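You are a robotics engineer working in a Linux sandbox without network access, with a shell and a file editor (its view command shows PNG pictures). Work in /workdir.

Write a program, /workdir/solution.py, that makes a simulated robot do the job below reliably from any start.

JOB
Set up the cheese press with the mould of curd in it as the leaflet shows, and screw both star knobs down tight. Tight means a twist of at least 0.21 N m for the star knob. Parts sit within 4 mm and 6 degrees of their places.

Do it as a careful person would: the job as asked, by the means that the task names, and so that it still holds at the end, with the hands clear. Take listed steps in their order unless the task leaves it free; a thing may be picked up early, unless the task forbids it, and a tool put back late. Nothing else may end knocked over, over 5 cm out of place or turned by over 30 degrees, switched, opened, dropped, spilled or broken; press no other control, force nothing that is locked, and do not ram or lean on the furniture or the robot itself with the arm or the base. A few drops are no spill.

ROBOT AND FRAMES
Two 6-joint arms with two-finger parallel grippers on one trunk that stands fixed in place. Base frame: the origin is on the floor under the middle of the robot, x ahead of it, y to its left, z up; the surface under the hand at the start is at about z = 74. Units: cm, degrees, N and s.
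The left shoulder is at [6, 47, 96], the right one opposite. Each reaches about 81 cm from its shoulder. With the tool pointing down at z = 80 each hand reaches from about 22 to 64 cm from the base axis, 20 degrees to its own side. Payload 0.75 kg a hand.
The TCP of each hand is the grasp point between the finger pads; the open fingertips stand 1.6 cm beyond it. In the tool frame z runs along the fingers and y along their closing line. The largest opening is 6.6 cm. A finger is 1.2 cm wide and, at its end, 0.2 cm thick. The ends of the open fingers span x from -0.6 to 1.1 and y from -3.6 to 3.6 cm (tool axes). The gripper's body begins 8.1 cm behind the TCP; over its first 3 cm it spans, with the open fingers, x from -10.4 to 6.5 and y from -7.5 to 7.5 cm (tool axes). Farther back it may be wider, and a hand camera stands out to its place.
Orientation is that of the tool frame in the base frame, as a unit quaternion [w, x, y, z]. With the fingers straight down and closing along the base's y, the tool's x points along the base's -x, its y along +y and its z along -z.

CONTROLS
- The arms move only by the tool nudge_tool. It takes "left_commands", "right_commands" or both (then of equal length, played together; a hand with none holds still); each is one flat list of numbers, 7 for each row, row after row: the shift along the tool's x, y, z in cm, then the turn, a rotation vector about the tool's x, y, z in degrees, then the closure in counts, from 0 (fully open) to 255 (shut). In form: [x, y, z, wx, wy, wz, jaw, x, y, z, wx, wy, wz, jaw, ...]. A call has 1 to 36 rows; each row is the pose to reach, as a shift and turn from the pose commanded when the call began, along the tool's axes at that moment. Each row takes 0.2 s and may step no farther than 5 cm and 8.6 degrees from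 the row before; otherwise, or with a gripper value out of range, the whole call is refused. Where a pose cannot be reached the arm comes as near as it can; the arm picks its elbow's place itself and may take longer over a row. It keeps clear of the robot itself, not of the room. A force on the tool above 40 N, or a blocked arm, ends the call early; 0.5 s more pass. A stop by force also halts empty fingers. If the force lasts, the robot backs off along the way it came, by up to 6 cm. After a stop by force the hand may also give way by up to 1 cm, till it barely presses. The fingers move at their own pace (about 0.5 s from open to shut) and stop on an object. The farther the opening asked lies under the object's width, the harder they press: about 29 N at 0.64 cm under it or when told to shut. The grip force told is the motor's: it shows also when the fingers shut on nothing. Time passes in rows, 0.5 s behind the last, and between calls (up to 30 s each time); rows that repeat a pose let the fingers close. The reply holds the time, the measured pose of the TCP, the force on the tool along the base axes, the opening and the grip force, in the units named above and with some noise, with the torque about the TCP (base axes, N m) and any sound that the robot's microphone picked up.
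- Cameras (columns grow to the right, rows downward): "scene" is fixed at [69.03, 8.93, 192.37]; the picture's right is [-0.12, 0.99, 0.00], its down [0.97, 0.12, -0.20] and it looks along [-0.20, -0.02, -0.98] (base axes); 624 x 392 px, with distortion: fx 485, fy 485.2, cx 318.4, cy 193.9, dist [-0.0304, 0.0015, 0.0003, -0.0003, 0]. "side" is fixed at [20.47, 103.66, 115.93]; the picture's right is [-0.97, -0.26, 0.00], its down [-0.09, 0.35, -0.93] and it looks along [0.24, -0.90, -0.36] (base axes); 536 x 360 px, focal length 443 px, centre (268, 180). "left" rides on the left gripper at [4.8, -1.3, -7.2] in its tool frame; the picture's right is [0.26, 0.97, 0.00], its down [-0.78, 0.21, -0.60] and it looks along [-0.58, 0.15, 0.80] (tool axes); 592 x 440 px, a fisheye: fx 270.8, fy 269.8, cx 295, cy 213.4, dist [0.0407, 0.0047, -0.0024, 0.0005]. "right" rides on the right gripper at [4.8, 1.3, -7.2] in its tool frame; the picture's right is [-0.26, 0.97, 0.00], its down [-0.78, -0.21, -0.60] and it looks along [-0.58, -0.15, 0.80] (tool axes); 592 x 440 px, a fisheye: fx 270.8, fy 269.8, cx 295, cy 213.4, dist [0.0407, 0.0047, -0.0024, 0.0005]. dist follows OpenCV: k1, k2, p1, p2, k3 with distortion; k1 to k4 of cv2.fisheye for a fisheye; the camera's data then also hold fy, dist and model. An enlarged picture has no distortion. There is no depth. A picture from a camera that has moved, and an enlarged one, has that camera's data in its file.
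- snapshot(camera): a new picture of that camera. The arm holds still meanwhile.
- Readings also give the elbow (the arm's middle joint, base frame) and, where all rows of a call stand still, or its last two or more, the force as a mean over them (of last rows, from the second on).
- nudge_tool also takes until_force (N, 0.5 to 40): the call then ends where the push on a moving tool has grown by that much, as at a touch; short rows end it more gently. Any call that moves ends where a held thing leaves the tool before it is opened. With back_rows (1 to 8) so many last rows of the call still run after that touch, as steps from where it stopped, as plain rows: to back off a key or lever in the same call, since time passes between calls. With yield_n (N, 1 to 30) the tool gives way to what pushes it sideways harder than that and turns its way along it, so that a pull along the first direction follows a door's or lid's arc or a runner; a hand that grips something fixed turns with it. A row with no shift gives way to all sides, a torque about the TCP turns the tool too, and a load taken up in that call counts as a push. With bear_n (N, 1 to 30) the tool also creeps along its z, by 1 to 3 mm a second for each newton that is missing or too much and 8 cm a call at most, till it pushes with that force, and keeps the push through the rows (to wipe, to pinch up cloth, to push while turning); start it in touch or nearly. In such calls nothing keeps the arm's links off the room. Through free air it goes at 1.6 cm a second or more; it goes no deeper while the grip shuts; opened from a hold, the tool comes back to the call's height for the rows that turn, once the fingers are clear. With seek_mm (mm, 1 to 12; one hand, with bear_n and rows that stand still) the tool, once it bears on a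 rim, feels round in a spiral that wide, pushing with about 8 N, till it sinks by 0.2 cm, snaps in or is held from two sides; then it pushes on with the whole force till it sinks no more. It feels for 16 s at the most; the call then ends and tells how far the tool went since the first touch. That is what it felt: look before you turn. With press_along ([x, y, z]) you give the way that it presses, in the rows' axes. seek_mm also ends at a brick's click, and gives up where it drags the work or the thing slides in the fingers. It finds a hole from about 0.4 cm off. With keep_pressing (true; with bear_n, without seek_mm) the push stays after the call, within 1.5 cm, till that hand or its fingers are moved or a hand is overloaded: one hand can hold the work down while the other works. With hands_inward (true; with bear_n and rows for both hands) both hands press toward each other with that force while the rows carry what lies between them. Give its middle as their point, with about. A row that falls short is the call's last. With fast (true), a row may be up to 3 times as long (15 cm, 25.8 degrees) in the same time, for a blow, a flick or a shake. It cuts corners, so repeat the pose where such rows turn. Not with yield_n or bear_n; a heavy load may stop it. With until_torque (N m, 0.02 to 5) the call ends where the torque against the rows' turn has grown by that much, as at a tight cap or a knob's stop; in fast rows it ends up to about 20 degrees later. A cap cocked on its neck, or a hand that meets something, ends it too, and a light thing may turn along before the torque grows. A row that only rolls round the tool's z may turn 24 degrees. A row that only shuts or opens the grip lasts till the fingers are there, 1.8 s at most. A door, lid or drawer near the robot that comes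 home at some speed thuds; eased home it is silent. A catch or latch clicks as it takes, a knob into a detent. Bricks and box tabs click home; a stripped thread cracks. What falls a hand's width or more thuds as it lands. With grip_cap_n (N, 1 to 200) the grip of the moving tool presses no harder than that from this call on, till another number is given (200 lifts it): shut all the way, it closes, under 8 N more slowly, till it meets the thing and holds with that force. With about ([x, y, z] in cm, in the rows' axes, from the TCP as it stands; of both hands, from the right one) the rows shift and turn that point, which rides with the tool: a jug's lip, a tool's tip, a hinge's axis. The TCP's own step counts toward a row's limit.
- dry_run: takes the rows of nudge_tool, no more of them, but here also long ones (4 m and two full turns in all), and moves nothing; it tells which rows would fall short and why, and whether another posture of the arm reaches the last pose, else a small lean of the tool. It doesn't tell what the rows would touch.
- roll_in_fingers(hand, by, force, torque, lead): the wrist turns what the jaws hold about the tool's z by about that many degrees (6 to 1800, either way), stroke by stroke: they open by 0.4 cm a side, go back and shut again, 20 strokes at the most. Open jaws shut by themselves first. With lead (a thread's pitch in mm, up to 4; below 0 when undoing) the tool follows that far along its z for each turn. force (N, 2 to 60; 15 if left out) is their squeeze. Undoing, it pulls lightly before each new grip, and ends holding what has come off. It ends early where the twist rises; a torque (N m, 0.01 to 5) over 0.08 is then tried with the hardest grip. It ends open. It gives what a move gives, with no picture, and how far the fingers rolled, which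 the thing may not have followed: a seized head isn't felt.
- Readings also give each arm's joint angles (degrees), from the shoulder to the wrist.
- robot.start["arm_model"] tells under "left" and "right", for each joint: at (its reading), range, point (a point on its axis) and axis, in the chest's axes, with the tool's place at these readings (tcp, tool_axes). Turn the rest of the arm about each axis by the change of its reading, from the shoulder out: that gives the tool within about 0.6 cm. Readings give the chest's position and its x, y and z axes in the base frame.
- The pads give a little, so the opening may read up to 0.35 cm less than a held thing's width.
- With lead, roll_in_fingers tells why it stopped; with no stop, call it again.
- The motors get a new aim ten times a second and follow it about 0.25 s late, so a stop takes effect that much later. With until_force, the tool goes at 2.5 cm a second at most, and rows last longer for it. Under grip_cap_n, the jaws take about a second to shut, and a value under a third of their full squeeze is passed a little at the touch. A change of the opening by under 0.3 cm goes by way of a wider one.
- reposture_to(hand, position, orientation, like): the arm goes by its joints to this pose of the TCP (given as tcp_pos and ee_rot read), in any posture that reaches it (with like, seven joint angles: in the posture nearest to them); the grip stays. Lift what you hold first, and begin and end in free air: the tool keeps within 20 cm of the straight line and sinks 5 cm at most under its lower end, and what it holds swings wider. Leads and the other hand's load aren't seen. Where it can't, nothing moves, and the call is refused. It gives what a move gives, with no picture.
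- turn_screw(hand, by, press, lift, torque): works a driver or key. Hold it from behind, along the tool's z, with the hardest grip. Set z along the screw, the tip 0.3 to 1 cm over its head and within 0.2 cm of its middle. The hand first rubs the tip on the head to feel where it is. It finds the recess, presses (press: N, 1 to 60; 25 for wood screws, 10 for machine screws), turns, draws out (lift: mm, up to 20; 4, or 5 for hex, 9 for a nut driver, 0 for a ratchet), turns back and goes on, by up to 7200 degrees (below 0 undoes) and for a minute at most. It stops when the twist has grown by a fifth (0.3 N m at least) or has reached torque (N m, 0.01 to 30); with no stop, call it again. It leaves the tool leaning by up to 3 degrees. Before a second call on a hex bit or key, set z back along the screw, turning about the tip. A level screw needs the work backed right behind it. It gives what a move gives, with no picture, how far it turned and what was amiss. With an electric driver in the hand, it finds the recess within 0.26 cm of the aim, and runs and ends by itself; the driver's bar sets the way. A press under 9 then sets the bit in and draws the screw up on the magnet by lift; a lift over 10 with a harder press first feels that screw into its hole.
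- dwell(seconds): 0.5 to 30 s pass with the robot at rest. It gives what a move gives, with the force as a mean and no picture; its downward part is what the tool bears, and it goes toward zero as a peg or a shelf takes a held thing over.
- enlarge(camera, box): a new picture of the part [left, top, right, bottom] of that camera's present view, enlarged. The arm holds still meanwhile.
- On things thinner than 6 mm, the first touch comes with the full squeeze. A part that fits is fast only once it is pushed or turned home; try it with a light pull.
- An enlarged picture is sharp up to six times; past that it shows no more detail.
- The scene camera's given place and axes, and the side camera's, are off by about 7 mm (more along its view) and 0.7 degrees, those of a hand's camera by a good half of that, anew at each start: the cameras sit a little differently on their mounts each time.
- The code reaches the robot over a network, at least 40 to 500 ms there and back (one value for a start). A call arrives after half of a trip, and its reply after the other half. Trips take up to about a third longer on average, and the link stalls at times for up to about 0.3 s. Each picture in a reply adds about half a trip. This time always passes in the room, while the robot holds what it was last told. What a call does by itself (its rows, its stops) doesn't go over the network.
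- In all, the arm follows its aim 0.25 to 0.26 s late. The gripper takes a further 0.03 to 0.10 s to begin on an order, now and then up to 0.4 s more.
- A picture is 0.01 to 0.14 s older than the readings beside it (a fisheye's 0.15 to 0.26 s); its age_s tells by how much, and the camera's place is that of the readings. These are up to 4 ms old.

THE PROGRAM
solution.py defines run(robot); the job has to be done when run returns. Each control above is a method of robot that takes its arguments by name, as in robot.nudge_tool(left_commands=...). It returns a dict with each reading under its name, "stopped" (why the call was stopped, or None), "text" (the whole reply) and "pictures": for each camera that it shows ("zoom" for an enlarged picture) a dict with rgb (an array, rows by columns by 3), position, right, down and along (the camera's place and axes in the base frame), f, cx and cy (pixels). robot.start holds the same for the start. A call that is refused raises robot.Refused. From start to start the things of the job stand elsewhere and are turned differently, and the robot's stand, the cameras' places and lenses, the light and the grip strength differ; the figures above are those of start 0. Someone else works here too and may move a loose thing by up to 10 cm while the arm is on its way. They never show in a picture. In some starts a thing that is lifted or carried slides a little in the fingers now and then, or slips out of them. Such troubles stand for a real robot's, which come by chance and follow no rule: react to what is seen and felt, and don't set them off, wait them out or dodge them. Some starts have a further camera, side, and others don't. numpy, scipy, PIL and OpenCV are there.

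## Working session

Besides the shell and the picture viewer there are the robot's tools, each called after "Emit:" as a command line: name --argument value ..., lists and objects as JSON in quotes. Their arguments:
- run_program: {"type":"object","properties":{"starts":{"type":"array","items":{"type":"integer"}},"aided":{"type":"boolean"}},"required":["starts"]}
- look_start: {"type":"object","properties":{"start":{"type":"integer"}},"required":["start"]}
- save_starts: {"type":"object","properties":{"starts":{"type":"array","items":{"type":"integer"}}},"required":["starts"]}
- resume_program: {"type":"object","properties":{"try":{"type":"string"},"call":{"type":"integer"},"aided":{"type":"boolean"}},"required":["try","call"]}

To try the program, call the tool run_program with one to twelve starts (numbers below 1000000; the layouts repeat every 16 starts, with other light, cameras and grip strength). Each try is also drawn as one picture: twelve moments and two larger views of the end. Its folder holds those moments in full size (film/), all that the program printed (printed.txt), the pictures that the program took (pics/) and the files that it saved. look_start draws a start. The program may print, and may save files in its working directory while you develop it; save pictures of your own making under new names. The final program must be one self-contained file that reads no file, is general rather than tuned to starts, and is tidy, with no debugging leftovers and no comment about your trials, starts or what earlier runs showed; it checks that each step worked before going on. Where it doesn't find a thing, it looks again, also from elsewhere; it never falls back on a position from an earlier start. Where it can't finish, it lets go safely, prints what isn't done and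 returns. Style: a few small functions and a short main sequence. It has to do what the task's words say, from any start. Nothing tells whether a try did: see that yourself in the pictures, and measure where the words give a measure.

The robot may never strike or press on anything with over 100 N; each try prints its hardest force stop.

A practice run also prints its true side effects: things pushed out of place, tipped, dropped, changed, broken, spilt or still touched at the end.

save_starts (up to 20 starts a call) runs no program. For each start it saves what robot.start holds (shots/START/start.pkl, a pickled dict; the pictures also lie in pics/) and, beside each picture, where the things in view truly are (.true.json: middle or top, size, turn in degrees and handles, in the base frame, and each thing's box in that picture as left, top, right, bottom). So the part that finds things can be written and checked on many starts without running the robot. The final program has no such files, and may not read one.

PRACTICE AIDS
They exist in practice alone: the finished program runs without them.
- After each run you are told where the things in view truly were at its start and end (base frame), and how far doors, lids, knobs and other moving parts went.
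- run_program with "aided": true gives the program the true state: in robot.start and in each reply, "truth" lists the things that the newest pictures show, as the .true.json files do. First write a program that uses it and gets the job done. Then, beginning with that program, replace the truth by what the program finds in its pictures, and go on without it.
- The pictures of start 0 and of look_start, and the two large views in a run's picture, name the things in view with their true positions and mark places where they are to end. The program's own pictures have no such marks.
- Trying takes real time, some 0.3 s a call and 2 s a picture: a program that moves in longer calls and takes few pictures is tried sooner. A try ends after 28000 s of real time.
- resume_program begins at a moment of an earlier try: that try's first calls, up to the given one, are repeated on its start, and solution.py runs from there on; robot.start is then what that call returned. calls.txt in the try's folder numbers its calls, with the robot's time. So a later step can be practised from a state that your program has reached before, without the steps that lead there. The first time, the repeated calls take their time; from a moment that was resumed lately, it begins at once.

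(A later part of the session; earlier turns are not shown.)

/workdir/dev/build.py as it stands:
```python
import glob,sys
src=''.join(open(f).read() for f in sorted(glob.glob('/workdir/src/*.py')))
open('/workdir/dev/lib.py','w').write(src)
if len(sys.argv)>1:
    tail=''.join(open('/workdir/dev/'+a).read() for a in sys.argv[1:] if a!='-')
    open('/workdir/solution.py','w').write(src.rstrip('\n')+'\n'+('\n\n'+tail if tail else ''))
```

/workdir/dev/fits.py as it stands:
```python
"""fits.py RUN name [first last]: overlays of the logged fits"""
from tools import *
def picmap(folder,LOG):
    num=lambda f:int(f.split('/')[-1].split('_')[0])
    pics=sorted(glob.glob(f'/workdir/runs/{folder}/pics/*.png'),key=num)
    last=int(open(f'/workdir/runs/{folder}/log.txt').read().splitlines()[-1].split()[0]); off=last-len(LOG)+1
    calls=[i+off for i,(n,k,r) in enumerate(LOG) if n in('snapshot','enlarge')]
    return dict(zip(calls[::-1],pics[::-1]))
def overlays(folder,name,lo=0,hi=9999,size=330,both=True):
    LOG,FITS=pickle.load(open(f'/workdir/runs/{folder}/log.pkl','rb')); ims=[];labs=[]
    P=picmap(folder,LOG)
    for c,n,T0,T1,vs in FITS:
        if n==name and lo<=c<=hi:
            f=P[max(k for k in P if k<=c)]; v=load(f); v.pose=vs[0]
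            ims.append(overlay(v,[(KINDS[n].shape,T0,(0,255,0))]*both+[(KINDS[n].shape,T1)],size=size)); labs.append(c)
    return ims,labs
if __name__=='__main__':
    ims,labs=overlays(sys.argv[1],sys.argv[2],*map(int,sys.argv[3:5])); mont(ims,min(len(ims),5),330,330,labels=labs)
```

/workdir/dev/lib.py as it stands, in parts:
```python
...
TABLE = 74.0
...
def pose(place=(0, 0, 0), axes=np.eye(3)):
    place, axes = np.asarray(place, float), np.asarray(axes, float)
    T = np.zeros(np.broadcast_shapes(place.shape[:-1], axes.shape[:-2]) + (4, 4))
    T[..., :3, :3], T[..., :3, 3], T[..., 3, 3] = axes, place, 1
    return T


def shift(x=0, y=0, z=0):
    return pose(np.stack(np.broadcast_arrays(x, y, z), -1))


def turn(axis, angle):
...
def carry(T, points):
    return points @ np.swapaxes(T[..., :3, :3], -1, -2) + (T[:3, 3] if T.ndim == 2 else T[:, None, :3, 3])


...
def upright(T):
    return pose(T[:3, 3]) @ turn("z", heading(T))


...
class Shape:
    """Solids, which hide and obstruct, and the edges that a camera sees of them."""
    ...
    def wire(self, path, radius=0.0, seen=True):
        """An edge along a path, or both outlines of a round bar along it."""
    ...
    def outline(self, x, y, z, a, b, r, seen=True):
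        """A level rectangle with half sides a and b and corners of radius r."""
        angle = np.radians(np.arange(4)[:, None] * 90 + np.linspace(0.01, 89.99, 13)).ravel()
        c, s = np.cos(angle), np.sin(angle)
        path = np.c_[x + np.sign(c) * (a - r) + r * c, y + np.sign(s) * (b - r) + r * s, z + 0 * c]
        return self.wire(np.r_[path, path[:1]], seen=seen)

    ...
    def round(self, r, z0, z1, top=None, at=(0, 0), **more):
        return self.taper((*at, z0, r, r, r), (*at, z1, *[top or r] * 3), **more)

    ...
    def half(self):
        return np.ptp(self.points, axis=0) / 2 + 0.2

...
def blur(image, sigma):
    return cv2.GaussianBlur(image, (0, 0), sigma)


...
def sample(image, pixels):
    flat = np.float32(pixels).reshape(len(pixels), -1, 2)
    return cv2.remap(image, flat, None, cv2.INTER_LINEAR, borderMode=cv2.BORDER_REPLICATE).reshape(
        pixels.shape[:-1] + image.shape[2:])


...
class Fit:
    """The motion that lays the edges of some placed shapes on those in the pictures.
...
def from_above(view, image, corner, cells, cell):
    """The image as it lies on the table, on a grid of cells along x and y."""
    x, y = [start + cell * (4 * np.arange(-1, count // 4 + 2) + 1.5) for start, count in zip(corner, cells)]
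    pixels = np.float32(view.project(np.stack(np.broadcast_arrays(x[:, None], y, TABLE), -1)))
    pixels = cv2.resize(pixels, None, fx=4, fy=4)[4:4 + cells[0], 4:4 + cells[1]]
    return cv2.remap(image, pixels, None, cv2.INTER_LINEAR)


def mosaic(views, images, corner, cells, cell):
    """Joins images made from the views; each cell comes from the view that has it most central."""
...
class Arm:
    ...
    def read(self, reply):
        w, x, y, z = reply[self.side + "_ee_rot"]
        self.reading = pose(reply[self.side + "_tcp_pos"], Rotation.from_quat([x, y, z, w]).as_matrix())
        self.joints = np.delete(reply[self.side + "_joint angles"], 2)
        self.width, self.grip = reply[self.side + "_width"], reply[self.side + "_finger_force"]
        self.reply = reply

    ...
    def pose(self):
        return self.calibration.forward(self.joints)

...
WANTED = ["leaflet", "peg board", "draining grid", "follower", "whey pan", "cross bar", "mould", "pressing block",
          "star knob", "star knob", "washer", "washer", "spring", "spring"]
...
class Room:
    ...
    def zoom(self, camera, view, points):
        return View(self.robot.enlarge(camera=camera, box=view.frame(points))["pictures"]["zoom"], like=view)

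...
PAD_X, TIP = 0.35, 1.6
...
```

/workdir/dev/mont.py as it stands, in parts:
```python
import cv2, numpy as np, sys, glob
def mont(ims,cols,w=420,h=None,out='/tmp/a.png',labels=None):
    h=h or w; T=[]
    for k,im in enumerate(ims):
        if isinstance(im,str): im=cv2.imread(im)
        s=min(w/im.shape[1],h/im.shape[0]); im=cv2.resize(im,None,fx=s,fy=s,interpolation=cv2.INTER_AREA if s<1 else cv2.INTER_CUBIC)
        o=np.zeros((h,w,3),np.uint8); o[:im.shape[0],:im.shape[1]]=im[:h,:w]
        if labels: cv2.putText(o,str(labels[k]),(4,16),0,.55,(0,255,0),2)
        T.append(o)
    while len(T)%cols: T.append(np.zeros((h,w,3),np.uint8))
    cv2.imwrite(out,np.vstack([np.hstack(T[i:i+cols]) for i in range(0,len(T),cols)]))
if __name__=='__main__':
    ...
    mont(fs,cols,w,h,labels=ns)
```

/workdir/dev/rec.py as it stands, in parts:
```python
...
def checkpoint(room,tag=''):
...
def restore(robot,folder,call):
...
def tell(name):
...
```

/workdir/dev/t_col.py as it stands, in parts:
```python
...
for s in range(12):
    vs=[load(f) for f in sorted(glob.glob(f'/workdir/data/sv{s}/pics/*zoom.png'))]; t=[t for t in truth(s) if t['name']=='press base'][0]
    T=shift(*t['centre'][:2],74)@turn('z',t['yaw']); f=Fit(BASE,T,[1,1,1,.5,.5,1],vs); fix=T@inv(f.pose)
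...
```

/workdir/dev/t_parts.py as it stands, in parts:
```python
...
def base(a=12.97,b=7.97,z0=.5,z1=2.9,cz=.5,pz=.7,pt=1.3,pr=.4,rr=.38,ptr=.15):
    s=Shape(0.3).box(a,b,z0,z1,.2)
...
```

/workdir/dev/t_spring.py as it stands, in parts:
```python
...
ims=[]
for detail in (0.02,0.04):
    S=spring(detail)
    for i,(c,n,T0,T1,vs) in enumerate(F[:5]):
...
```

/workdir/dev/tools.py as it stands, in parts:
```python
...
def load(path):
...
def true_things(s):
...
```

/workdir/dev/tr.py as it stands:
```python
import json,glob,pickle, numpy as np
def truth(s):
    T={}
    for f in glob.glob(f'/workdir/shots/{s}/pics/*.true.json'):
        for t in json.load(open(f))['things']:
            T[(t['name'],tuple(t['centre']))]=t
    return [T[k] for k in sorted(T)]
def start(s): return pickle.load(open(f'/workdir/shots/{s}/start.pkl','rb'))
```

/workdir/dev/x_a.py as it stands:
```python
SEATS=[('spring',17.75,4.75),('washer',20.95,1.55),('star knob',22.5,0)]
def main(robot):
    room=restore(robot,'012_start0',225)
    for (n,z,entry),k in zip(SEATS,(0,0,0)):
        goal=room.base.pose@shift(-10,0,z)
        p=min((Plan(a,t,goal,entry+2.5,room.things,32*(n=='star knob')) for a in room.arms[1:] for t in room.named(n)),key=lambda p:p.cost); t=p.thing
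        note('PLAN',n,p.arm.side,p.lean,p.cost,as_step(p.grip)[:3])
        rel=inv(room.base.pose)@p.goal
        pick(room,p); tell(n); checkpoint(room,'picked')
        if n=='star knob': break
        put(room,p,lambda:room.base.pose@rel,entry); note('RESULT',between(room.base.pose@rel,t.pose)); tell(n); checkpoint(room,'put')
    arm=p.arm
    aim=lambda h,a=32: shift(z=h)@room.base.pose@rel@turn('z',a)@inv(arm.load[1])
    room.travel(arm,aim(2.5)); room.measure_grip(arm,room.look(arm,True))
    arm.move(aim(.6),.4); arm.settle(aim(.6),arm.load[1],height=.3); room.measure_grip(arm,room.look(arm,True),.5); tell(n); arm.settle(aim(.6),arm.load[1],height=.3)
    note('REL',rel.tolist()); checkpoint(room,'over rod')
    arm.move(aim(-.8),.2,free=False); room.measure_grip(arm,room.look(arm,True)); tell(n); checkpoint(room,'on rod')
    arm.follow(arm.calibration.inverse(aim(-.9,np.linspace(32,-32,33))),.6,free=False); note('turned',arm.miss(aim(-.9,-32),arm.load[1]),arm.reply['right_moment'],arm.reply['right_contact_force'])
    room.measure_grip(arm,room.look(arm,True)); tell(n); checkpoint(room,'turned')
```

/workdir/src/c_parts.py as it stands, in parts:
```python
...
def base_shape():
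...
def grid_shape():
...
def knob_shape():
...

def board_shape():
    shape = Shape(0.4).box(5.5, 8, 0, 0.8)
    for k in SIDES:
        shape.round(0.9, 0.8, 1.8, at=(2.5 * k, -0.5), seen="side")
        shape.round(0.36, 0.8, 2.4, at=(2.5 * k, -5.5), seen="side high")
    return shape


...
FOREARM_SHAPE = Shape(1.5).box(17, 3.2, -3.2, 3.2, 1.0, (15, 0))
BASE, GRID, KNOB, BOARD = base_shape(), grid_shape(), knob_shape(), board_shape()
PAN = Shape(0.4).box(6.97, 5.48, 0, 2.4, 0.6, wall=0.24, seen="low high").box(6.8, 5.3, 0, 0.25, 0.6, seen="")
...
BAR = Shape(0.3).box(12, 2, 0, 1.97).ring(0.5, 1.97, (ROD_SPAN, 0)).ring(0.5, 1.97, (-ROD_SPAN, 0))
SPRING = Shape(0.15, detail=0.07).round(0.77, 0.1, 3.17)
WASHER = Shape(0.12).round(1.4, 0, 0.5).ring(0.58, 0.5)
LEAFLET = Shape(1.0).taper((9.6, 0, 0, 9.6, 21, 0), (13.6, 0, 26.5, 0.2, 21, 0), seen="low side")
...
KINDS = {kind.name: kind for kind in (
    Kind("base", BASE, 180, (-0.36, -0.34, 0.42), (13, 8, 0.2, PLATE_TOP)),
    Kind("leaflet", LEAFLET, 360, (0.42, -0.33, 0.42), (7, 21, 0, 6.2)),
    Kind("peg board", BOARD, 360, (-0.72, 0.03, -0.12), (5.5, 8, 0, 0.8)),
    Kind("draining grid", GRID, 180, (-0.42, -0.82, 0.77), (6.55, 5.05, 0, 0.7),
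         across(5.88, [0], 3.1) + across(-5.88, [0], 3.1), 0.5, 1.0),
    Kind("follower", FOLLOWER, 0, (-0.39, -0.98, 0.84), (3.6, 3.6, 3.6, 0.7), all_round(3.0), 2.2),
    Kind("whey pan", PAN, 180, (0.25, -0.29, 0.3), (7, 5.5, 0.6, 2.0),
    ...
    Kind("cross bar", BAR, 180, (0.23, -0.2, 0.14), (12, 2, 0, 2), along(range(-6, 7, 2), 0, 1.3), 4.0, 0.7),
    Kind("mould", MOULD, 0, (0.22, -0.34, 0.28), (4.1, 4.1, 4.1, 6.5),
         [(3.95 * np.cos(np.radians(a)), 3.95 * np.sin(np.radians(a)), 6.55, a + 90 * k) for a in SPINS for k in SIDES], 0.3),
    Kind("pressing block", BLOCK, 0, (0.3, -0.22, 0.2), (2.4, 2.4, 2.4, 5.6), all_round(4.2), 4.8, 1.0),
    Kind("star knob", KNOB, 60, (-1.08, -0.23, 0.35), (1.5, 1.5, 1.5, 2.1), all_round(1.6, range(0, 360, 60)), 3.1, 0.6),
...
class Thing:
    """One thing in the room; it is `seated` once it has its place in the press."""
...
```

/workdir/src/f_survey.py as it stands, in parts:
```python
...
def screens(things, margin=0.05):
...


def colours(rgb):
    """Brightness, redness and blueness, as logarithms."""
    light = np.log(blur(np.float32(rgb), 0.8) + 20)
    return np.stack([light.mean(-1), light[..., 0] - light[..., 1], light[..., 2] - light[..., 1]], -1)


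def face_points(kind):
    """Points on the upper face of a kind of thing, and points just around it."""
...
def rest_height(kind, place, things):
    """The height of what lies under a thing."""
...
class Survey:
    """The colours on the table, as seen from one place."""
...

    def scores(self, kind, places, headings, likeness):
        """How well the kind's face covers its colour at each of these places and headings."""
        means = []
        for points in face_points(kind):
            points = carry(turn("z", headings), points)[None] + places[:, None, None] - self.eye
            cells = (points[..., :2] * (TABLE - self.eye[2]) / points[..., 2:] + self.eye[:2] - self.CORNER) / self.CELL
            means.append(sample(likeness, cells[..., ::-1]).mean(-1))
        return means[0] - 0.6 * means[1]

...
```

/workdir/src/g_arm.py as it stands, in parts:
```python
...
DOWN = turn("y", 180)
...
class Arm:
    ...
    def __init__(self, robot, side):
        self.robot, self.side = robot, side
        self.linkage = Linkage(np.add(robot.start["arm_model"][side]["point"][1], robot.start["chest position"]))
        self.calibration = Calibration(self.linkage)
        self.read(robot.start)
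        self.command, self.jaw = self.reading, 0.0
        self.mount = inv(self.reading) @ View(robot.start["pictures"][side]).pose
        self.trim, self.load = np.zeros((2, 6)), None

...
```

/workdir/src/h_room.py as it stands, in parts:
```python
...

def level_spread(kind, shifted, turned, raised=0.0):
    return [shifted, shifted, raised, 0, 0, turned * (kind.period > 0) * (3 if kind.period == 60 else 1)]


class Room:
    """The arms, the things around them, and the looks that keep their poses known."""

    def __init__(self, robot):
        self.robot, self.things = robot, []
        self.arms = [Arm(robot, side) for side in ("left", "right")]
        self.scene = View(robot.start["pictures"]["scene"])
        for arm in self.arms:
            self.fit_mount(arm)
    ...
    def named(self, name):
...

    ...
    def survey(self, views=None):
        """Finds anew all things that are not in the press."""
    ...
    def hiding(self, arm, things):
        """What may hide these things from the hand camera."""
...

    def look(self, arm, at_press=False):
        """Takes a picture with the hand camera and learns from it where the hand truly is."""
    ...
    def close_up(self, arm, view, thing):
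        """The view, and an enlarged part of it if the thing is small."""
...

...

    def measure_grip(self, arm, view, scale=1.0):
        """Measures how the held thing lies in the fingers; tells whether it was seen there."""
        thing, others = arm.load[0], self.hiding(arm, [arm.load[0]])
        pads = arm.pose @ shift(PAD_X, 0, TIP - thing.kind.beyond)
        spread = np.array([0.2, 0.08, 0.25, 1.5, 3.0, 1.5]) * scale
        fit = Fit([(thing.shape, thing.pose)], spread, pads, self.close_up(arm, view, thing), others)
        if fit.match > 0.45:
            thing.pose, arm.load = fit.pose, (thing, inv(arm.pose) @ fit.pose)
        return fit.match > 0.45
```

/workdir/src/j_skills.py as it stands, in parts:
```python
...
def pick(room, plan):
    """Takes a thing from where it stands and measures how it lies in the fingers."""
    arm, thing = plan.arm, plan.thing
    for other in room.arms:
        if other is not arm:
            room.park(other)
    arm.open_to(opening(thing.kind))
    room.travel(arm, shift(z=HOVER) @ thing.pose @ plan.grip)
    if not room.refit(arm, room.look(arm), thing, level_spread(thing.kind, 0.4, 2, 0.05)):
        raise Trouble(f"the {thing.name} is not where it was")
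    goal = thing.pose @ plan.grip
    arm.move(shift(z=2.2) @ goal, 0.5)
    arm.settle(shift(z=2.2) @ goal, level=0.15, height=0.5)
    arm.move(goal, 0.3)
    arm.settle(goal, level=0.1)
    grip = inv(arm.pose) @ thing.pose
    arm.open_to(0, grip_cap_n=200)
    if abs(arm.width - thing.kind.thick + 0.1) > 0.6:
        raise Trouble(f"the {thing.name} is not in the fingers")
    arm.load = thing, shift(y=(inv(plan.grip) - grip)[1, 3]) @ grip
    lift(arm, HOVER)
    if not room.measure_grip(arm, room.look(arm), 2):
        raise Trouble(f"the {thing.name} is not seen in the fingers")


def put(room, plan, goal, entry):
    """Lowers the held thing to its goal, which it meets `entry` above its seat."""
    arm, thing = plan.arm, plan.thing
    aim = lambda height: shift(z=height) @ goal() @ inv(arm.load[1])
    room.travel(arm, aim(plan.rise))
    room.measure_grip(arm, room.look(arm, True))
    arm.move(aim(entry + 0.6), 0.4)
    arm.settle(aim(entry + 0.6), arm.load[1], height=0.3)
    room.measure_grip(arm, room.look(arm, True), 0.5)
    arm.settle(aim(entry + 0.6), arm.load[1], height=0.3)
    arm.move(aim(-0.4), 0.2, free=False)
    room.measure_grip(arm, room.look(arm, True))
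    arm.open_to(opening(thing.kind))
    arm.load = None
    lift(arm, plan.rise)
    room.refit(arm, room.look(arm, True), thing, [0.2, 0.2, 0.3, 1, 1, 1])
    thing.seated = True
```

View /tmp/a.png

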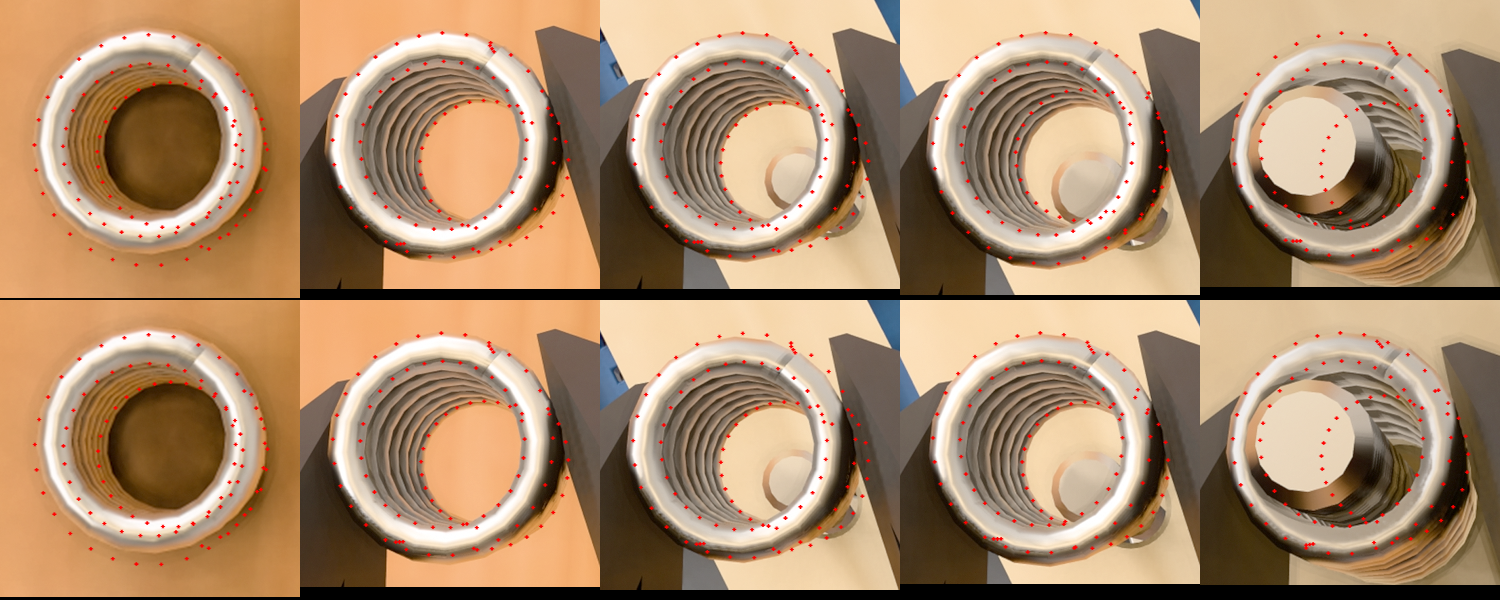

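```bash
cd /workdir; sed -i 's/^for detail in (0.02,0.04):/for detail in (0.03,0.05):/; s/S=spring(detail)/S=spring(detail,.75,.665,.085)/' dev/t_spring.py; cat >> dev/t_spring.py <<'E'
E
python3 dev/t_spring.py
```

```text
0.03 231 0.72 0.3 85 [ 0.105 -0.048 -0.026  0.     0.     0.   ]
0.03 245 0.84 0.3 87 [-0.019  0.051 -0.036 -0.687 -1.217  0.   ]
0.03 249 0.78 0.33 87 [-0.023  0.06  -0.049 -0.859 -1.136  0.   ]
0.03 254 0.78 0.34 87 [-0.018  0.049 -0.052 -0.627 -1.083 -0.   ]
0.03 259 0.7 0.34 87 [-0.033  0.163  0.035 -0.201 -1.097  0.   ]
0.05 231 0.86 0.3 85 [ 0.071 -0.032 -0.039  0.     0.     0.   ]
0.05 245 0.84 0.27 85 [-0.034  0.052 -0.12  -1.478 -1.023  0.   ]
0.05 249 0.74 0.3 85 [-0.04   0.071 -0.134 -0.4   -1.675  0.   ]
0.05 254 0.72 0.29 85 [-0.039  0.052 -0.127 -1.237 -1.303 -0.   ]
0.05 259 0.73 0.33 85 [-0.067  0.158 -0.163 -0.192 -1.843  0.   ]
```

```bash
cd /workdir; mkdir -p data/sv12/pics; cp runs/011_start0/pics/0{07,08,09,10,11,12,13}_zoom.* data/sv12/pics/; ls data/sv12/pics | tr '\n' ' '; python3 - <<'E'
p='/workdir/src/c_parts.py'; s=open(p).read()
s=s.replace('''SPRING = Shape(0.15, detail=0.07).round(0.77, 0.1, 3.17)
''','').replace('''BASE, GRID, KNOB, BOARD = base_shape(), grid_shape(), knob_shape(), board_shape()''','''BASE, GRID, KNOB, SPRING, BOARD = base_shape(), grid_shape(), knob_shape(), spring_shape(), board_shape()''')
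s=s.replace('''def board_shape():''','''def spring_shape():
    shape = Shape(0.15, detail=0.035).round(0.75, 0.15, 3.05, wall=0.16, seen="side")
    angle = np.radians(np.arange(0, 361, 10))
    for z in (0.2, 3.0):
        shape.wire(np.c_[0.665 * np.cos(angle), 0.665 * np.sin(angle), 0 * angle + z], 0.085)
    return shape


def board_shape():''')
open(p,'w').write(s)
p='/workdir/src/f_survey.py'; s=open(p).read()
old=s[s.index("    def scores("):]
new='''    def cells(self, points):
        """The columns and rows of the cells that show these points."""
        rays = points - self.eye
        return ((rays[..., :2] * (TABLE - self.eye[2]) / rays[..., 2:] + self.eye[:2] - self.CORNER) / self.CELL)[..., ::-1]

    def covered(self, things):
        """The cells that known things cover, and those that they cover with a face for others to stand on."""
        masks = np.zeros((2, *self.CELLS), np.uint8)
        for thing in things:
            for n, (x, y, z0, a, b, r, x1, y1, z1, a1, b1, r1, _) in enumerate(thing.shape.solids):
                points = Shape(0.5).outline(x, y, z0, a, b, r).outline(x1, y1, z1, a1, b1, r1).points
                hull = cv2.convexHull(np.int32(np.rint(self.cells(carry(thing.pose, points)))))
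                cv2.fillConvexPoly(masks[int(thing.name == "peg board" or thing.name == "base" and n == 0)], hull, 1)
        return cv2.dilate(masks[0], np.ones((5, 5))), masks[1]

    def likeness(self, colour, tolerance):
        return np.float32(np.exp(-0.25 * (((self.colours - colour) / tolerance) ** 2).sum(-1)))

    def scores(self, kind, places, headings, likeness, ground):
        """How well the kind's face covers its colour, with ground around it, at these places and headings."""
        on, around = [self.cells(carry(turn("z", headings), points) + places[:, None, None]) for points in face_points(kind)]
        score = sample(likeness, on).mean(-1) - 0.6 * sample(likeness, around).mean(-1)
        return score if kind.name == "leaflet" else score * np.minimum(0.3 + sample(ground, around).mean(-1), 1)

    def guesses(self, kind, things):
        """Poses at which the colours suggest such a thing, the likeliest first, with their scores."""
        hidden, support = self.covered(things)
        likeness = self.likeness(kind.colour, np.array([0.25, 0.06, 0.08]) + abs(np.array(kind.colour)) * [0.1, 0.15, 0.2])
        likeness *= (hidden == 0) & ((support == 0) | (kind.radius < 3))
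        ground = np.maximum(self.likeness((-0.1, 0, -0.03), (0.3, 0.1, 0.1)), hidden | support)
        size = min(kind.face[:2])
        stride = int(np.clip(size, 1, 5))
        cells = np.argwhere(blur(likeness, size * 2)[::stride, ::stride] > 0.2) * stride
        middle = face_points(kind)[0].mean(0)
        share = 1 - middle[2] / (self.eye[2] - TABLE)
        places = self.eye[:2] + (self.CORNER + cells * self.CELL - self.eye[:2]) * share - middle[:2]
        places = np.c_[places, np.full(len(places), TABLE)][(places[:, 0] > 17) & (abs(places[:, 1]) < 68)]
        headings = np.arange(-24, 25, 4) if kind.name == "leaflet" else np.arange(0, 180 if kind.period > 60 else 1, 6)
        if not len(places):
            return
        scores = np.concatenate([self.scores(kind, part, headings, likeness, ground)
                                 for part in np.array_split(places, len(places) // 200 + 1)])
        while scores.max() > 0.15:
            i, j = np.unravel_index(scores.argmax(), scores.shape)
            score, place = scores[i, j], places[i].copy()
            scores[norm(places - place, axis=1) < size + 1] = 0
            lift = rest_height(kind, place, things) - TABLE
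            place += lift * (self.eye - place) / (self.eye - place)[2]
            yield pose(place) @ turn("z", headings[j]), score

    def find(self, kind, things):
        """The likeliest thing of a kind that is not among the known things, or None."""
        found = []
        for guess, score in itertools.islice(self.guesses(kind, things), 4):
            if found and score < 0.6 * found[0][1]:
                break
            spins = {60: (0, 20, 40), 360: (0, 180) if kind.name == "peg board" else (0,)}.get(kind.period, (0,))
            spread = np.array([0.5, 0.5, 0, 0, 0, {0: 0, 60: 8}.get(kind.period, 3)]) * (2 if kind.name == "leaflet" else 1)
            for spin in spins:
                fit = Fit([(kind.shape, guess @ turn("z", spin))], spread, guess, self.views, screens(things))
                found.append((score + fit.match, score, fit))
        _, score, fit = max(found, key=lambda entry: entry[0], default=(0, 0, None))
        self.last = [(round(float(s), 2), round(float(f.match), 2)) for _, s, f in found]
        return Thing(kind, fit.pose) if fit and fit.match > 0.4 else None


'''
s=s.replace(old,new); open(p,'w').write(s)
E
cat > dev/t_find.py <<'E'
from tools import *
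def test(folder,s):
    vs=[load(f) for f in sorted(glob.glob(f'{folder}/pics/*zoom.png'))[:7]]; TT=true_things(s); T=[t for t in TT if t.name=='base'][0].pose
    f=Fit([(BASE,T)],[1,1,1,.5,.5,1],T,vs); fix=T@inv(f.pose)
    for v in vs: v.pose=fix@v.pose
    t0=time.time(); S=Survey(vs[:-1]); things=[]; out=[]
    for n in ['base']+WANTED:
        t=S.find(KINDS[n],things)
        if t is None: out.append(f'{n[:5]}:NONE{S.last}'); continue
        things.append(t); c=sorted([u for u in TT if u.name==n],key=lambda u:norm(u.pose[:3,3]-t.pose[:3,3])); b=max(S.last,key=sum); e=-1
        if c: e=norm(c[0].pose[:3,3]-t.pose[:3,3]); TT.remove(c[0])
        out.append(f'{n.split()[-1][:3]}:{b[0]*10:.0f}/{b[1]*10:.0f}'+('!!%.1f'%e+str(S.last)+str(t.pose[:3,3].round()) if e>.7 else '')+('?%d'%len(S.last) if n=='spring' and len(S.last)>1+(things[-2].name!='spring') else ''))
    print(s,round(time.time()-t0,1),' '.join(out),flush=True)
if __name__=='__main__':
    for s in range(13): test(f'/workdir/data/sv{s}',s%12)
E
python3 dev/build.py; python3 dev/t_find.py
```

```text
009_zoom.json 009_zoom.png 010_zoom.json 010_zoom.png 011_zoom.json 011_zoom.png 012_zoom.json 012_zoom.png 013_zoom.json 013_zoom.png 0 8.2 bas:9/8 lea:6/8 boa:4/5!!5.0[(0.38, 0.37), (0.38, 0.33), (0.38, 0.51), (0.38, 0.47), (0.27, 0.21), (0.27, 0.24), (0.26, 0.2), (0.26, 0.06)][ 56. -12.  74.] gri:7/8 fol:8/8 pan:9/6 bar:8/8 mou:5/8 blo:4/7 kno:7/9 kno:6/9 was:7/9!!1.0[(0.74, 0.94), (0.73, 0.93)][ 53. -16.  75.] was:7/9!!1.1[(0.73, 0.93)][ 58. -17.  75.] spr:8/8 spr:5/7?4
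1 6.1 bas:9/9 lea:5/8 boa:6/8 gri:6/8 fol:3/8 pan:7/8 bar:9/8 mou:3/8 blo:7/8 kno:8/8 kno:6/9 was:8/9 was:7/9 spr:6/8?4 spr:6/7?4
2 7.2 bas:9/8 lea:7/8 boa:5/8 gri:8/8 fol:9/8 pan:8/8 bar:8/9 mou:4/8 blo:7/8 kno:6/9 kno:5/8 was:8/9 was:8/8 spr:7/6?3 spr:6/4?4
3 6.8 bas:9/8 lea:7/8 boa:5/8 gri:7/8 fol:5/8 pan:6/7 bar:8/7 mou:5/8 blo:7/8!!0.7[(0.7, 0.85)][ 63. -58.  74.] kno:7/9 kno:6/9 was:7/9 was:7/9 spr:7/8?4 spr:6/8?4
4 7.9 bas:9/8 lea:6/9 boa:7/8 gri:7/8 fol:8/8 pan:7/9 bar:8/8 mou:4/7 blo:6/8 kno:6/9 kno:5/9 was:8/9 was:8/8 spr:5/8?4 spr:4/8?4
5 6.3 bas:9/7 lea:6/9 boa:5/8 gri:8/8 fol:8/8 pan:7/8 bar:9/7 mou:4/7 blo:8/8 kno:6/8 kno:6/8 was:8/9 was:8/9 spr:7/7?4 spr:6/6?4
6 8.7 bas:9/8 lea:5/8 boa:6/8 gri:7/8 fol:7/9 pan:7/7 bar:7/8 mou:5/8 blo:9/9 kno:7/8 kno:5/8 was:7/9 was:7/9 spr:7/8?4 spr:6/8?4
7 6.8 bas:8/8 lea:6/9 boa:5/8 gri:6/9 fol:9/9 pan:7/8 bar:8/7 mou:5/8 blo:8/8 kno:7/8 kno:6/8 was:8/8 was:8/8 spr:6/8?4 spr:5/8?4
8 7.0 bas:8/8 lea:7/9 boa:5/9 gri:7/8 fol:9/8 pan:7/7 bar:8/9 mou:5/8 blo:8/9 kno:7/8 kno:6/8 was:8/9 was:8/8 spr:6/7?4 spr:5/7?4
9 6.6 bas:9/8 lea:6/8 boa:5/8 gri:6/8 fol:8/8 pan:6/7 bar:8/8 mou:5/8 blo:8/8 kno:8/8 kno:8/9 was:8/9 was:8/9 spr:7/8 spr:6/7?2
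10 9.2 bas:8/8 lea:6/10 boa:5/8 gri:7/8 fol:8/9 pan:6/8 bar:8/9 mou:4/5!!1.2[(0.35, 0.5), (0.34, 0.14), (0.25, 0.07), (0.23, 0.07)][ 44. -24.  74.] blo:6/9 kno:8/9 kno:5/9 was:8/8 was:8/8 spr:7/8?3 spr:5/8?4
11 6.6 bas:8/8 lea:4/9 boa:6/8 gri:7/9 fol:8/8 pan:8/8 bar:8/9 mou:5/7 press:NONE[(0.58, 0.37), (0.41, 0.21), (0.41, 0.19), (0.39, 0.19)] kno:8/9 kno:7/9 was:8/8 was:8/8 spr:6/8?3 spr:6/8?2
0 6.5 bas:6/9 leafl:NONE[(0.24, 0.27), (0.22, 0.24), (0.22, 0.18), (0.22, 0.3)] peg b:NONE[(0.4, 0.32), (0.4, 0.29), (0.36, 0.17), (0.36, 0.17), (0.31, 0.18), (0.31, 0.2), (0.27, 0.3), (0.27, 0.33)] drain:NONE[(0.25, 0.22), (0.2, 0.12)] fol:8/8 pan:9/6 bar:8/8 mou:5/8 blo:4/7 kno:7/9 kno:6/9 was:4/9!!1.9[(0.39, 0.91), (0.38, 0.92)][ 58. -17.  74.] was:4/9!!1.9[(0.39, 0.91)][ 53. -17.  74.] spr:8/8 sprin:NONE[(0.37, 0.28), (0.35, 0.16), (0.35, 0.17), (0.35, 0.15)]cp: cannot stat 'runs/011_start0/pics/007_zoom.*': No such file or directory
cp: cannot stat 'runs/011_start0/pics/008_zoom.*': No such file or directory
```

```bash
cd /workdir; rm data/sv12/pics/*; cp runs/011_start0/pics/0{09,10,11,12,13,14,15}_zoom.* data/sv12/pics/; cat > dev/t_col.py <<'E'
from tools import *
D={}; ims=[]
for s in range(13):
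    vs=[load(f) for f in sorted(glob.glob(f'/workdir/data/sv{s}/pics/*zoom.png'))[:7]]; TT=true_things(s%12); T=[t for t in TT if t.name=='base'][0].pose
    f=Fit([(BASE,T)],[1,1,1,.5,.5,1],T,vs); fix=T@inv(f.pose)
    for v in vs: v.pose=fix@v.pose
    S=Survey(vs[:-1])
    for t in TT:
        c=sample(S.colours,S.cells(carry(t.pose,face_points(t.kind)[0]))); D.setdefault(t.name,[]).append(np.r_[np.median(c,0),c.std(0)])
    if s in(0,1,10,11): ims.append(mosaic(vs[:-1],[from_above(v,v.rgb,S.CORNER,S.CELLS,S.CELL) for v in vs[:-1]],S.CORNER,S.CELLS,S.CELL)[...,::-1].copy())
for n,v in D.items():
    v=np.array(v); print('%-15s'%n,np.array(KINDS[n].colour),'min',v[:,:3].min(0).round(2),'max',v[:,:3].max(0).round(2),'within',v[:,3:].mean(0).round(2))
mont(ims,2,720,390)
E
python3 dev/t_col.py
```

```text
washer          [-0.45 -0.09 -0.8 ] min [-0.61 -0.13 -0.98] max [-0.24 -0.07 -0.71] within [0.11 0.03 0.19]
mould           [ 0.22 -0.34  0.28] min [-0.01 -0.36  0.17] max [ 0.16 -0.32  0.29] within [0.2  0.02 0.08]
cross bar       [ 0.23 -0.2   0.14] min [ 0.19 -0.21  0.09] max [ 0.27 -0.18  0.18] within [0.11 0.02 0.05]
draining grid   [-0.42 -0.82  0.77] min [-0.45 -1.    0.68] max [-0.3  -0.7   0.92] within [0.22 0.16 0.04]
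follower        [-0.39 -0.98  0.84] min [-0.71 -1.17  0.74] max [-0.21 -0.77  0.98] within [0.1  0.08 0.02]
peg board       [-0.72  0.03 -0.12] min [-0.78 -0.   -0.2 ] max [-0.6   0.05  0.01] within [0.11 0.04 0.2 ]
base            [-0.36 -0.34  0.42] min [-0.46 -0.37  0.37] max [-0.26 -0.33  0.51] within [0.09 0.01 0.03]
pressing block  [ 0.3  -0.22  0.2 ] min [ 0.24 -0.24  0.15] max [ 0.41 -0.2   0.29] within [0.03 0.01 0.02]
spring          [ 0.   -0.27  0.35] min [-0.18 -0.31  0.22] max [ 0.13 -0.16  0.48] within [0.23 0.07 0.09]
star knob       [-1.08 -0.23  0.35] min [-1.22 -0.26  0.25] max [-0.82 -0.16  0.41] within [0.2  0.08 0.11]
whey pan        [ 0.25 -0.29  0.3 ] min [ 0.09 -0.31  0.22] max [ 0.42 -0.26  0.37] within [0.27 0.03 0.05]
leaflet         [ 0.42 -0.33  0.42] min [ 0.29 -0.33  0.42] max [ 0.41 -0.32  0.44] within [0.37 0.06 0.08]
```

View /tmp/a.png

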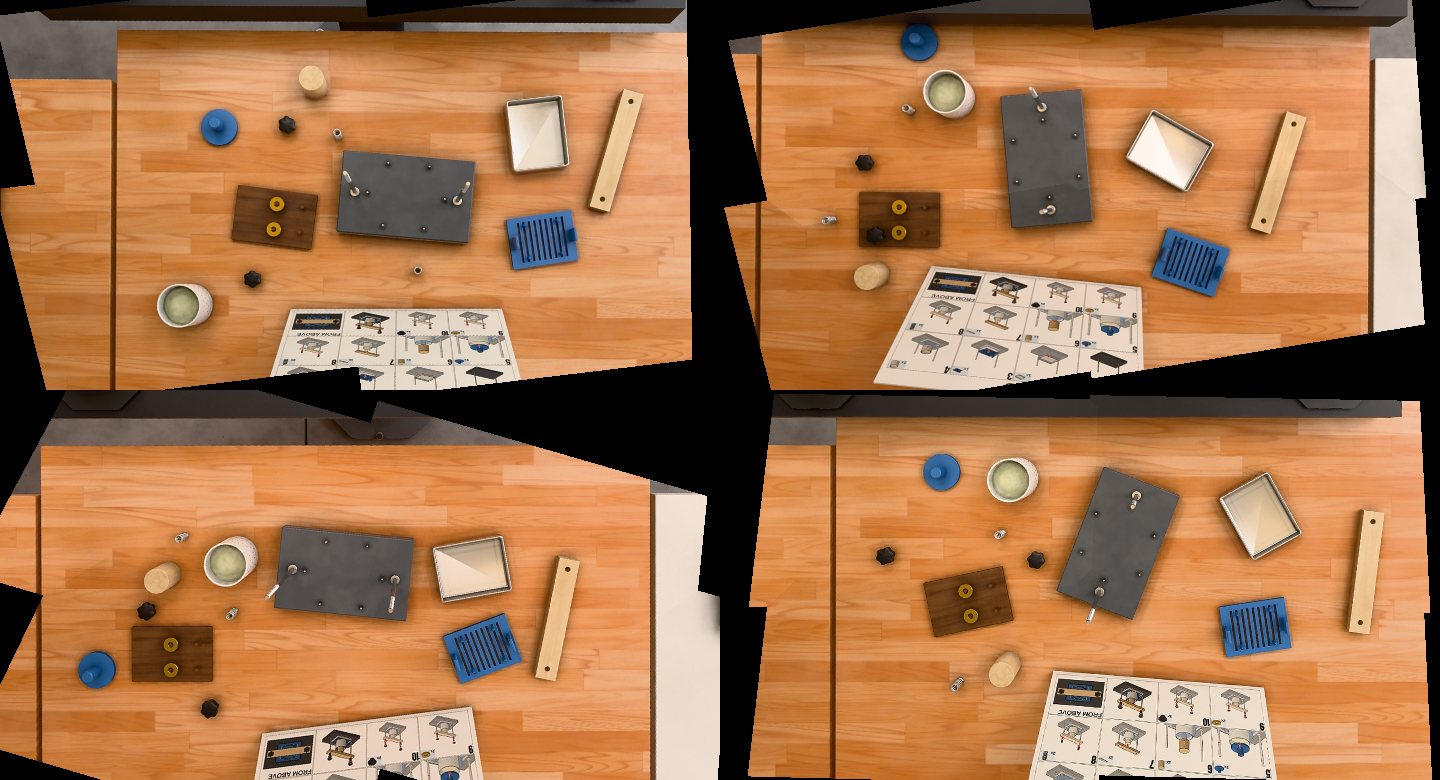

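```bash
cd /workdir; python3 - <<'E'
p='/workdir/src/c_parts.py'; s=open(p).read()
s=s.replace("(0.22, -0.34, 0.28), (4.1, 4.1, 4.1, 6.5)","(0.08, -0.34, 0.25), (4.1, 4.1, 4.1, 4.2)").replace("(0.3, -0.22, 0.2), (2.4, 2.4, 2.4, 5.6)","(0.28, -0.21, 0.19), (2.4, 2.4, 2.4, 4.2)")
s=s.replace("(-0.39, -0.98, 0.84)","(-0.44, -0.98, 0.85)").replace("(0.42, -0.33, 0.42)","(0.35, -0.33, 0.42)")
open(p,'w').write(s)
p='/workdir/src/f_survey.py'; s=open(p).read()
s=s.replace('''        likeness = self.likeness(kind.colour, np.array([0.25, 0.06, 0.08]) + abs(np.array(kind.colour)) * [0.1, 0.15, 0.2])
        likeness *= (hidden == 0) & ((support == 0) | (kind.radius < 3))
        ground = np.maximum(self.likeness((-0.1, 0, -0.03), (0.3, 0.1, 0.1)), hidden | support)
''','''        table = self.likeness((-0.1, 0, -0.03), (0.25, 0.08, 0.08))
        likeness = self.likeness(kind.colour, np.array([0.28, 0.06, 0.08]) + abs(np.array(kind.colour)) * [0.1, 0.18, 0.2])
        likeness = np.maximum(likeness - table, 0) * ((hidden == 0) & ((support == 0) | (kind.radius < 3)))
        ground = np.maximum(table, hidden | support)
''').replace("0.3 + sample(ground, around)","0.4 + sample(ground, around)")
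s=s.replace('''np.array([0.5, 0.5, 0, 0, 0, {0: 0, 60: 8}.get(kind.period, 3)]) * (2 if kind.name == "leaflet" else 1)''','''level_spread(kind, 0.4 + 0.06 * kind.shape.half[2] * 2, 3)''').replace("0.06 * kind.shape.half[2] * 2","0.08 * kind.shape.half[2]")
s=s.replace('''def colours(rgb):''','''def level_spread(kind, shifted, turned, raised=0.0):
    """How far a thing that stands upright may be off."""
    return [shifted, shifted, raised, 0, 0, turned * {0: 0, 60: 3}.get(kind.period, 1)]


def colours(rgb):''')
open(p,'w').write(s)
p='/workdir/src/h_room.py'; s=open(p).read()
s=s[:s.index("def level_spread")]+s[s.index("class Room"):]; open(p,'w').write(s)
E
python3 dev/build.py; python3 dev/t_find.py
```

```text
0 8.9 bas:9/9 lea:6/8 boa:3/8 gri:8/8 fol:8/8 pan:9/6 bar:8/8 mou:6/8 blo:4/6 kno:7/9 kno:6/9 was:8/9 was:8/9 spr:8/8 spr:5/7?4
1 9.5 bas:9/9 lea:6/8 boa:7/8 gri:7/8 fol:4/8 pan:7/8 bar:9/8 mou:4/8 blo:7/8 kno:8/8 kno:7/9 was:8/9 was:8/9 spr:6/8?4 spr:7/7?4
2 8.8 bas:9/8 lea:7/8 boa:6/8 gri:8/8 fol:9/8 pan:8/8 bar:8/9 mou:5/8 blo:8/8 kno:6/9 kno:5/8 was:8/9 was:8/8 spr:8/7?3 spr:6/4?4
3 5.3 bas:10/9 lea:6/8 boa:5/8 gri:8/8 fol:6/8 pan:7/7 bar:8/8 mou:6/8 blo:8/9 kno:7/10 kno:7/9 was:7/9 was:7/9 spr:8/8?4 spr:6/8?4
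4 5.4 bas:9/8 lea:6/9 boa:7/8 gri:7/8 fol:8/8 pan:7/9 bar:8/8 mou:4/7 blo:7/8 kno:6/9 kno:5/9 was:8/9 was:8/8 spr:5/8?4 spr:5/8?4
5 6.5 bas:10/7 lea:7/9 boa:5/8 gri:8/8 fol:8/8 pan:8/8 bar:8/7 mou:4/7 blo:8/8 kno:7/8 kno:7/8 was:8/9 was:8/9 spr:7/8?4 spr:7/7?4
6 5.7 bas:9/8 lea:5/8 boa:5/8 gri:7/8 fol:7/9 pan:7/7 bar:7/9 mou:6/8 blo:9/9 kno:7/8 kno:5/8 was:8/9 was:8/9 spr:7/8?4 spr:6/8?4
7 5.4 bas:8/8 lea:6/9 boa:6/8 gri:7/9 fol:9/9 pan:7/8 bar:8/7 mou:6/8 blo:8/9 kno:7/8 kno:6/8 was:8/8 was:8/8 spr:7/8?4 spr:6/8?4
8 5.8 bas:8/8 lea:7/9 boa:5/9 gri:8/8 fol:9/8 pan:8/7 bar:8/9 mou:5/8 blo:8/9 kno:7/8 kno:6/8 was:8/9 was:8/8 spr:7/7?4 spr:6/7?4
9 4.8 bas:9/8 lea:6/8 boa:5/8 gri:7/8 fol:8/8 pan:6/7 bar:8/8 mou:6/8 blo:8/9 kno:8/8 kno:8/9 was:8/9 was:8/9 spr:7/8 spr:6/7?3
10 6.5 bas:8/8 lea:6/10 boa:6/8 gri:8/8 fol:8/9 pan:6/8 bar:8/9 mou:4/8 blo:6/9 kno:8/9 kno:6/9 was:8/8 was:8/8 spr:7/8?4 spr:5/8?4
11 3.8 bas:9/8 lea:5/9 boa:6/9 gri:8/9 fol:8/8 pan:8/8 bar:8/9 mou:5/7 blo:6/8 kno:8/9 kno:7/9 was:8/8 was:8/8 spr:6/8?3 spr:7/8?2
0 5.1 bas:10/9 lea:7/8 peg b:NONE[(0.35, 0.31), (0.35, 0.31), (0.25, 0.2), (0.25, 0.17)] gri:7/8 fol:8/8 pan:9/6 bar:8/9 mou:5/7 blo:4/6 kno:7/9 kno:7/9 was:4/9!!1.9[(0.4, 0.91), (0.39, 0.92)][ 53. -17.  74.] was:4/9!!1.9[(0.39, 0.92)][ 58. -17.  74.] spr:8/8 spr:6/7?4
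```

```bash
cd /workdir; sed -i 's/(-0.72, 0.03, -0.12)/(-0.72, 0.02, -0.08)/' src/c_parts.py; sed -i 's/self.likeness((-0.1, 0, -0.03), (0.25, 0.08, 0.08))/self.likeness((-0.08, 0, -0.03), (0.19, 0.08, 0.08))/' src/f_survey.py; python3 dev/build.py; python3 dev/t_find.py | cut -c1-200
```

```text
0 4.6 bas:8/9 lea:6/8 boa:5/8 gri:8/8 fol:8/8 pan:8/6 bar:8/8 mou:5/8 blo:4/6 kno:7/9 kno:6/9 was:8/9 was:8/9 spr:8/8 spr:5/7?4
1 5.0 bas:9/9 lea:6/8 boa:7/8 gri:7/8 fol:4/8 pan:7/7 bar:9/8 mou:4/8 blo:6/8 kno:8/8 kno:7/9 was:8/9 was:7/9 spr:6/8?4 spr:6/7?4
2 5.2 bas:9/8 lea:7/8 boa:6/8 gri:8/8 fol:9/8 pan:8/8 bar:8/9 mou:5/8 blo:8/8 kno:6/9 kno:4/8 was:8/9 was:8/8 spr:8/7?3 spr:6/4?4
3 5.3 bas:9/9 lea:7/8 boa:6/8 gri:7/8 fol:5/8 pan:7/7 bar:8/7 mou:6/8 blo:7/8!!0.7[(0.73, 0.85)][ 63. -58.  74.] kno:7/9 kno:7/9 was:7/9 was:7/9 spr:7/8?4 spr:6/8?4
4 5.5 bas:9/8 lea:6/9 boa:7/8 gri:7/8 fol:8/8 pan:7/8 bar:8/8 mou:4/7 blo:7/8 kno:5/9 kno:5/9 was:8/8 was:8/8 spr:5/8?4 spr:5/8?4
5 4.5 bas:10/7 lea:7/9 boa:5/8 gri:8/8 fol:8/8 pan:7/8 bar:8/7 mou:4/7 blo:8/8 kno:7/8 kno:6/8 was:8/9 was:8/9 spr:7/7?4 spr:7/6?4
6 6.4 bas:9/8 lea:5/8 boa:7/8 gri:7/8 fol:7/9 pan:7/7 bar:7/9 mou:6/8 blo:9/9 kno:7/8 kno:5/8 was:7/9 was:8/9 spr:7/8?4 spr:6/8?4
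7 5.8 bas:8/8 lea:6/9 boa:6/8 gri:6/9 fol:8/9 pan:7/8 bar:8/7 mou:6/8 blo:8/9 kno:7/8 kno:5/8 was:8/8 was:8/8 spr:6/8?4 spr:5/8?4
8 5.2 bas:7/8 lea:7/9 boa:6/8 gri:8/8 fol:9/8 pan:7/7 bar:8/9 mou:5/8 blo:8/9 kno:7/8 kno:6/8 was:8/9 was:8/9 spr:7/7?4 spr:5/7?4
9 5.1 bas:9/8 lea:6/8 boa:6/8 gri:7/8 fol:8/8 pan:6/7 bar:8/8 mou:5/8 blo:8/9 kno:8/8 kno:8/8 was:8/9 was:8/9 spr:7/8 spr:6/7?3
10 5.9 bas:8/8 lea:6/10 boa:6/8 gri:8/8 fol:8/9 pan:6/8 bar:8/9 mou:4/8 blo:5/9 kno:8/9 kno:5/9 was:8/8 was:8/8 spr:7/8?4 spr:5/8?4
11 4.6 bas:8/8 lea:5/9 boa:7/8 gri:8/9 fol:8/8 pan:8/8 bar:8/9 mou:5/7 blo:6/8 kno:8/9 kno:7/9 was:8/8 was:8/8 spr:7/8?3 spr:6/8?4
0 5.7 bas:9/9 lea:7/8 boa:6/8 gri:7/8 fol:8/8 pan:9/6 bar:8/8 mou:5/7 blo:4/6 kno:7/9 kno:6/9 was:8/9 was:8/9 spr:8/8 spr:6/7?4
```

```bash
cd /workdir; python3 - <<'E'
p='/workdir/src/h_room.py'; s=open(p).read()
old=s[s.index("    def measure_grip"):]
new='''    def measure_grip(self, arm, view):
        """Measures how the held thing lies in the fingers, where it may have slid; tells whether it was seen."""
        thing, others = arm.load[0], self.hiding(arm, [arm.load[0]])
        views, expected = self.close_up(arm, view, thing), arm.pose @ arm.taken
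        pads = upright(arm.pose @ shift(PAD_X, 0, TIP - thing.kind.beyond) @ DOWN)
        fit, slid = [Fit([(thing.shape, expected)], spread, pads, views, others)
                     for spread in ([0.12, 0.08, 0.2, 1, 2, 1], [0.4, 0.1, 0.7, 2, 7, 2])]
        if slid.match > max(fit.match + 0.08, 0.45):
            fit, arm.taken = slid, inv(arm.pose) @ slid.pose
        if fit.match > 0.45:
            thing.pose, arm.load = fit.pose, (thing, inv(arm.pose) @ fit.pose)
        return fit.match > 0.45


'''
s=s.replace(old,new); open(p,'w').write(s)
p='/workdir/src/j_skills.py'; s=open(p).read()
s=s.replace('''    arm.load = thing, shift(y=(inv(plan.grip) - grip)[1, 3]) @ grip
''','''    arm.taken = shift(y=(inv(plan.grip) - grip)[1, 3]) @ grip
    arm.load = thing, arm.taken
''').replace("room.look(arm), 2)","room.look(arm))").replace("room.look(arm, True), 0.5)","room.look(arm, True))")
s=s.replace("    thing.seated = True\n","    thing.seated = True\n")
open(p,'w').write(s)
p='/workdir/src/g_arm.py'; s=open(p).read()
s=s.replace("self.trim, self.load = np.zeros((2, 6)), None","self.trim, self.load, self.taken = np.zeros((2, 6)), None, None"); open(p,'w').write(s)
p='/workdir/dev/x_a.py'; s=open(p).read()
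s=s.replace("room=restore(robot,'012_start0',225)\n    for (n,z,entry),k in zip(SEATS,(0,0,0)):","""room=restore(robot,'014_start0',264)
    [t for t in room.named('spring') if t.seated][0].pose=room.base.pose@shift(-10,0,17.75); room.named('cross bar')[0].pose=room.base.pose@shift(0,0,15.75); room.survey()
    for n,z,entry in SEATS[1:]:""").replace("room.look(arm,True),.5)","room.look(arm,True))").replace("tell(n); checkpoint(room,'put')","tell(n); t.pose=room.base.pose@rel; checkpoint(room,'put')")
open(p,'w').write(s)
E
python3 dev/build.py rec.py x_a.py
```

```text
(no output)
```

Emit:
resume_program --try "014_start0" --call 264 --aided true

```text
start 0: the program ran to its end; ended at 469 s after 81 calls; force stops 0; side effects: cp nut1 is still touched; picture: runs/015_start0/film.png
truly, at the start (base frame, cm): press base middle [51.7, 9.1, 85.2], turned -95.0 degrees; whey pan middle [39.0, 34.9, 75.2], turned 7.0 degrees; draining grid middle [59.7, 36.3, 76.1], turned -81.0 degrees; cheese mould middle [73.1, -33.5, 77.6], turned -21.0 degrees; follower middle [37.7, -28.2, 76.0], turned -100.0 degrees; pressing block middle [29.5, -9.1, 76.8], turned -40.0 degrees; cross bar middle [42.2, 50.5, 75.0], turned -16.0 degrees; spring middle [39.3, -4.4, 75.6], turned -119.0 degrees; brass washer middle [58.1, -16.8, 76.0], turned -97.0 degrees; spring middle [66.0, 11.5, 75.6], turned -151.0 degrees; brass washer middle [53.1, -16.2, 76.0], turned -97.0 degrees; star knob middle [67.9, -21.1, 75.1], turned 33.0 degrees; star knob middle [37.5, -14.4, 75.1], turned 32.0 degrees; peg board middle [55.6, -17.0, 75.2], turned 173.0 degrees
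truly, at the end (base frame, cm): press base middle [51.7, 9.1, 85.2], turned -95.0 degrees; whey pan middle [51.8, 9.0, 78.3], turned -95.0 degrees; draining grid middle [51.8, 9.0, 79.6], turned -95.0 degrees; cheese mould middle [51.7, 9.1, 81.9], turned 35.0 degrees; follower middle [51.7, 9.1, 85.3], turned -14.0 degrees; pressing block middle [51.7, 9.0, 86.9], turned -1.0 degrees; cross bar middle [51.8, 9.0, 90.8], turned 85.0 degrees; spring middle [50.9, -0.9, 93.4], turned -154.0 degrees; brass washer middle [50.9, -0.9, 95.2], turned -92.0 degrees; spring middle [66.0, 11.5, 75.6], turned -151.0 degrees; brass washer middle [53.1, -16.2, 76.0], turned -97.0 degrees; star knob middle [67.9, -21.1, 75.1], turned 33.0 degrees; star knob middle [50.8, -0.9, 97.2], turned 99.0 degrees; peg board middle [55.6, -17.0, 75.2], turned 173.0 degrees; leaflet middle [83.3, 7.4, 87.3], turned -90.0 degrees; folded green t-shirt middle [46.2, 95.5, 77.1], turned -89.0 degrees
```

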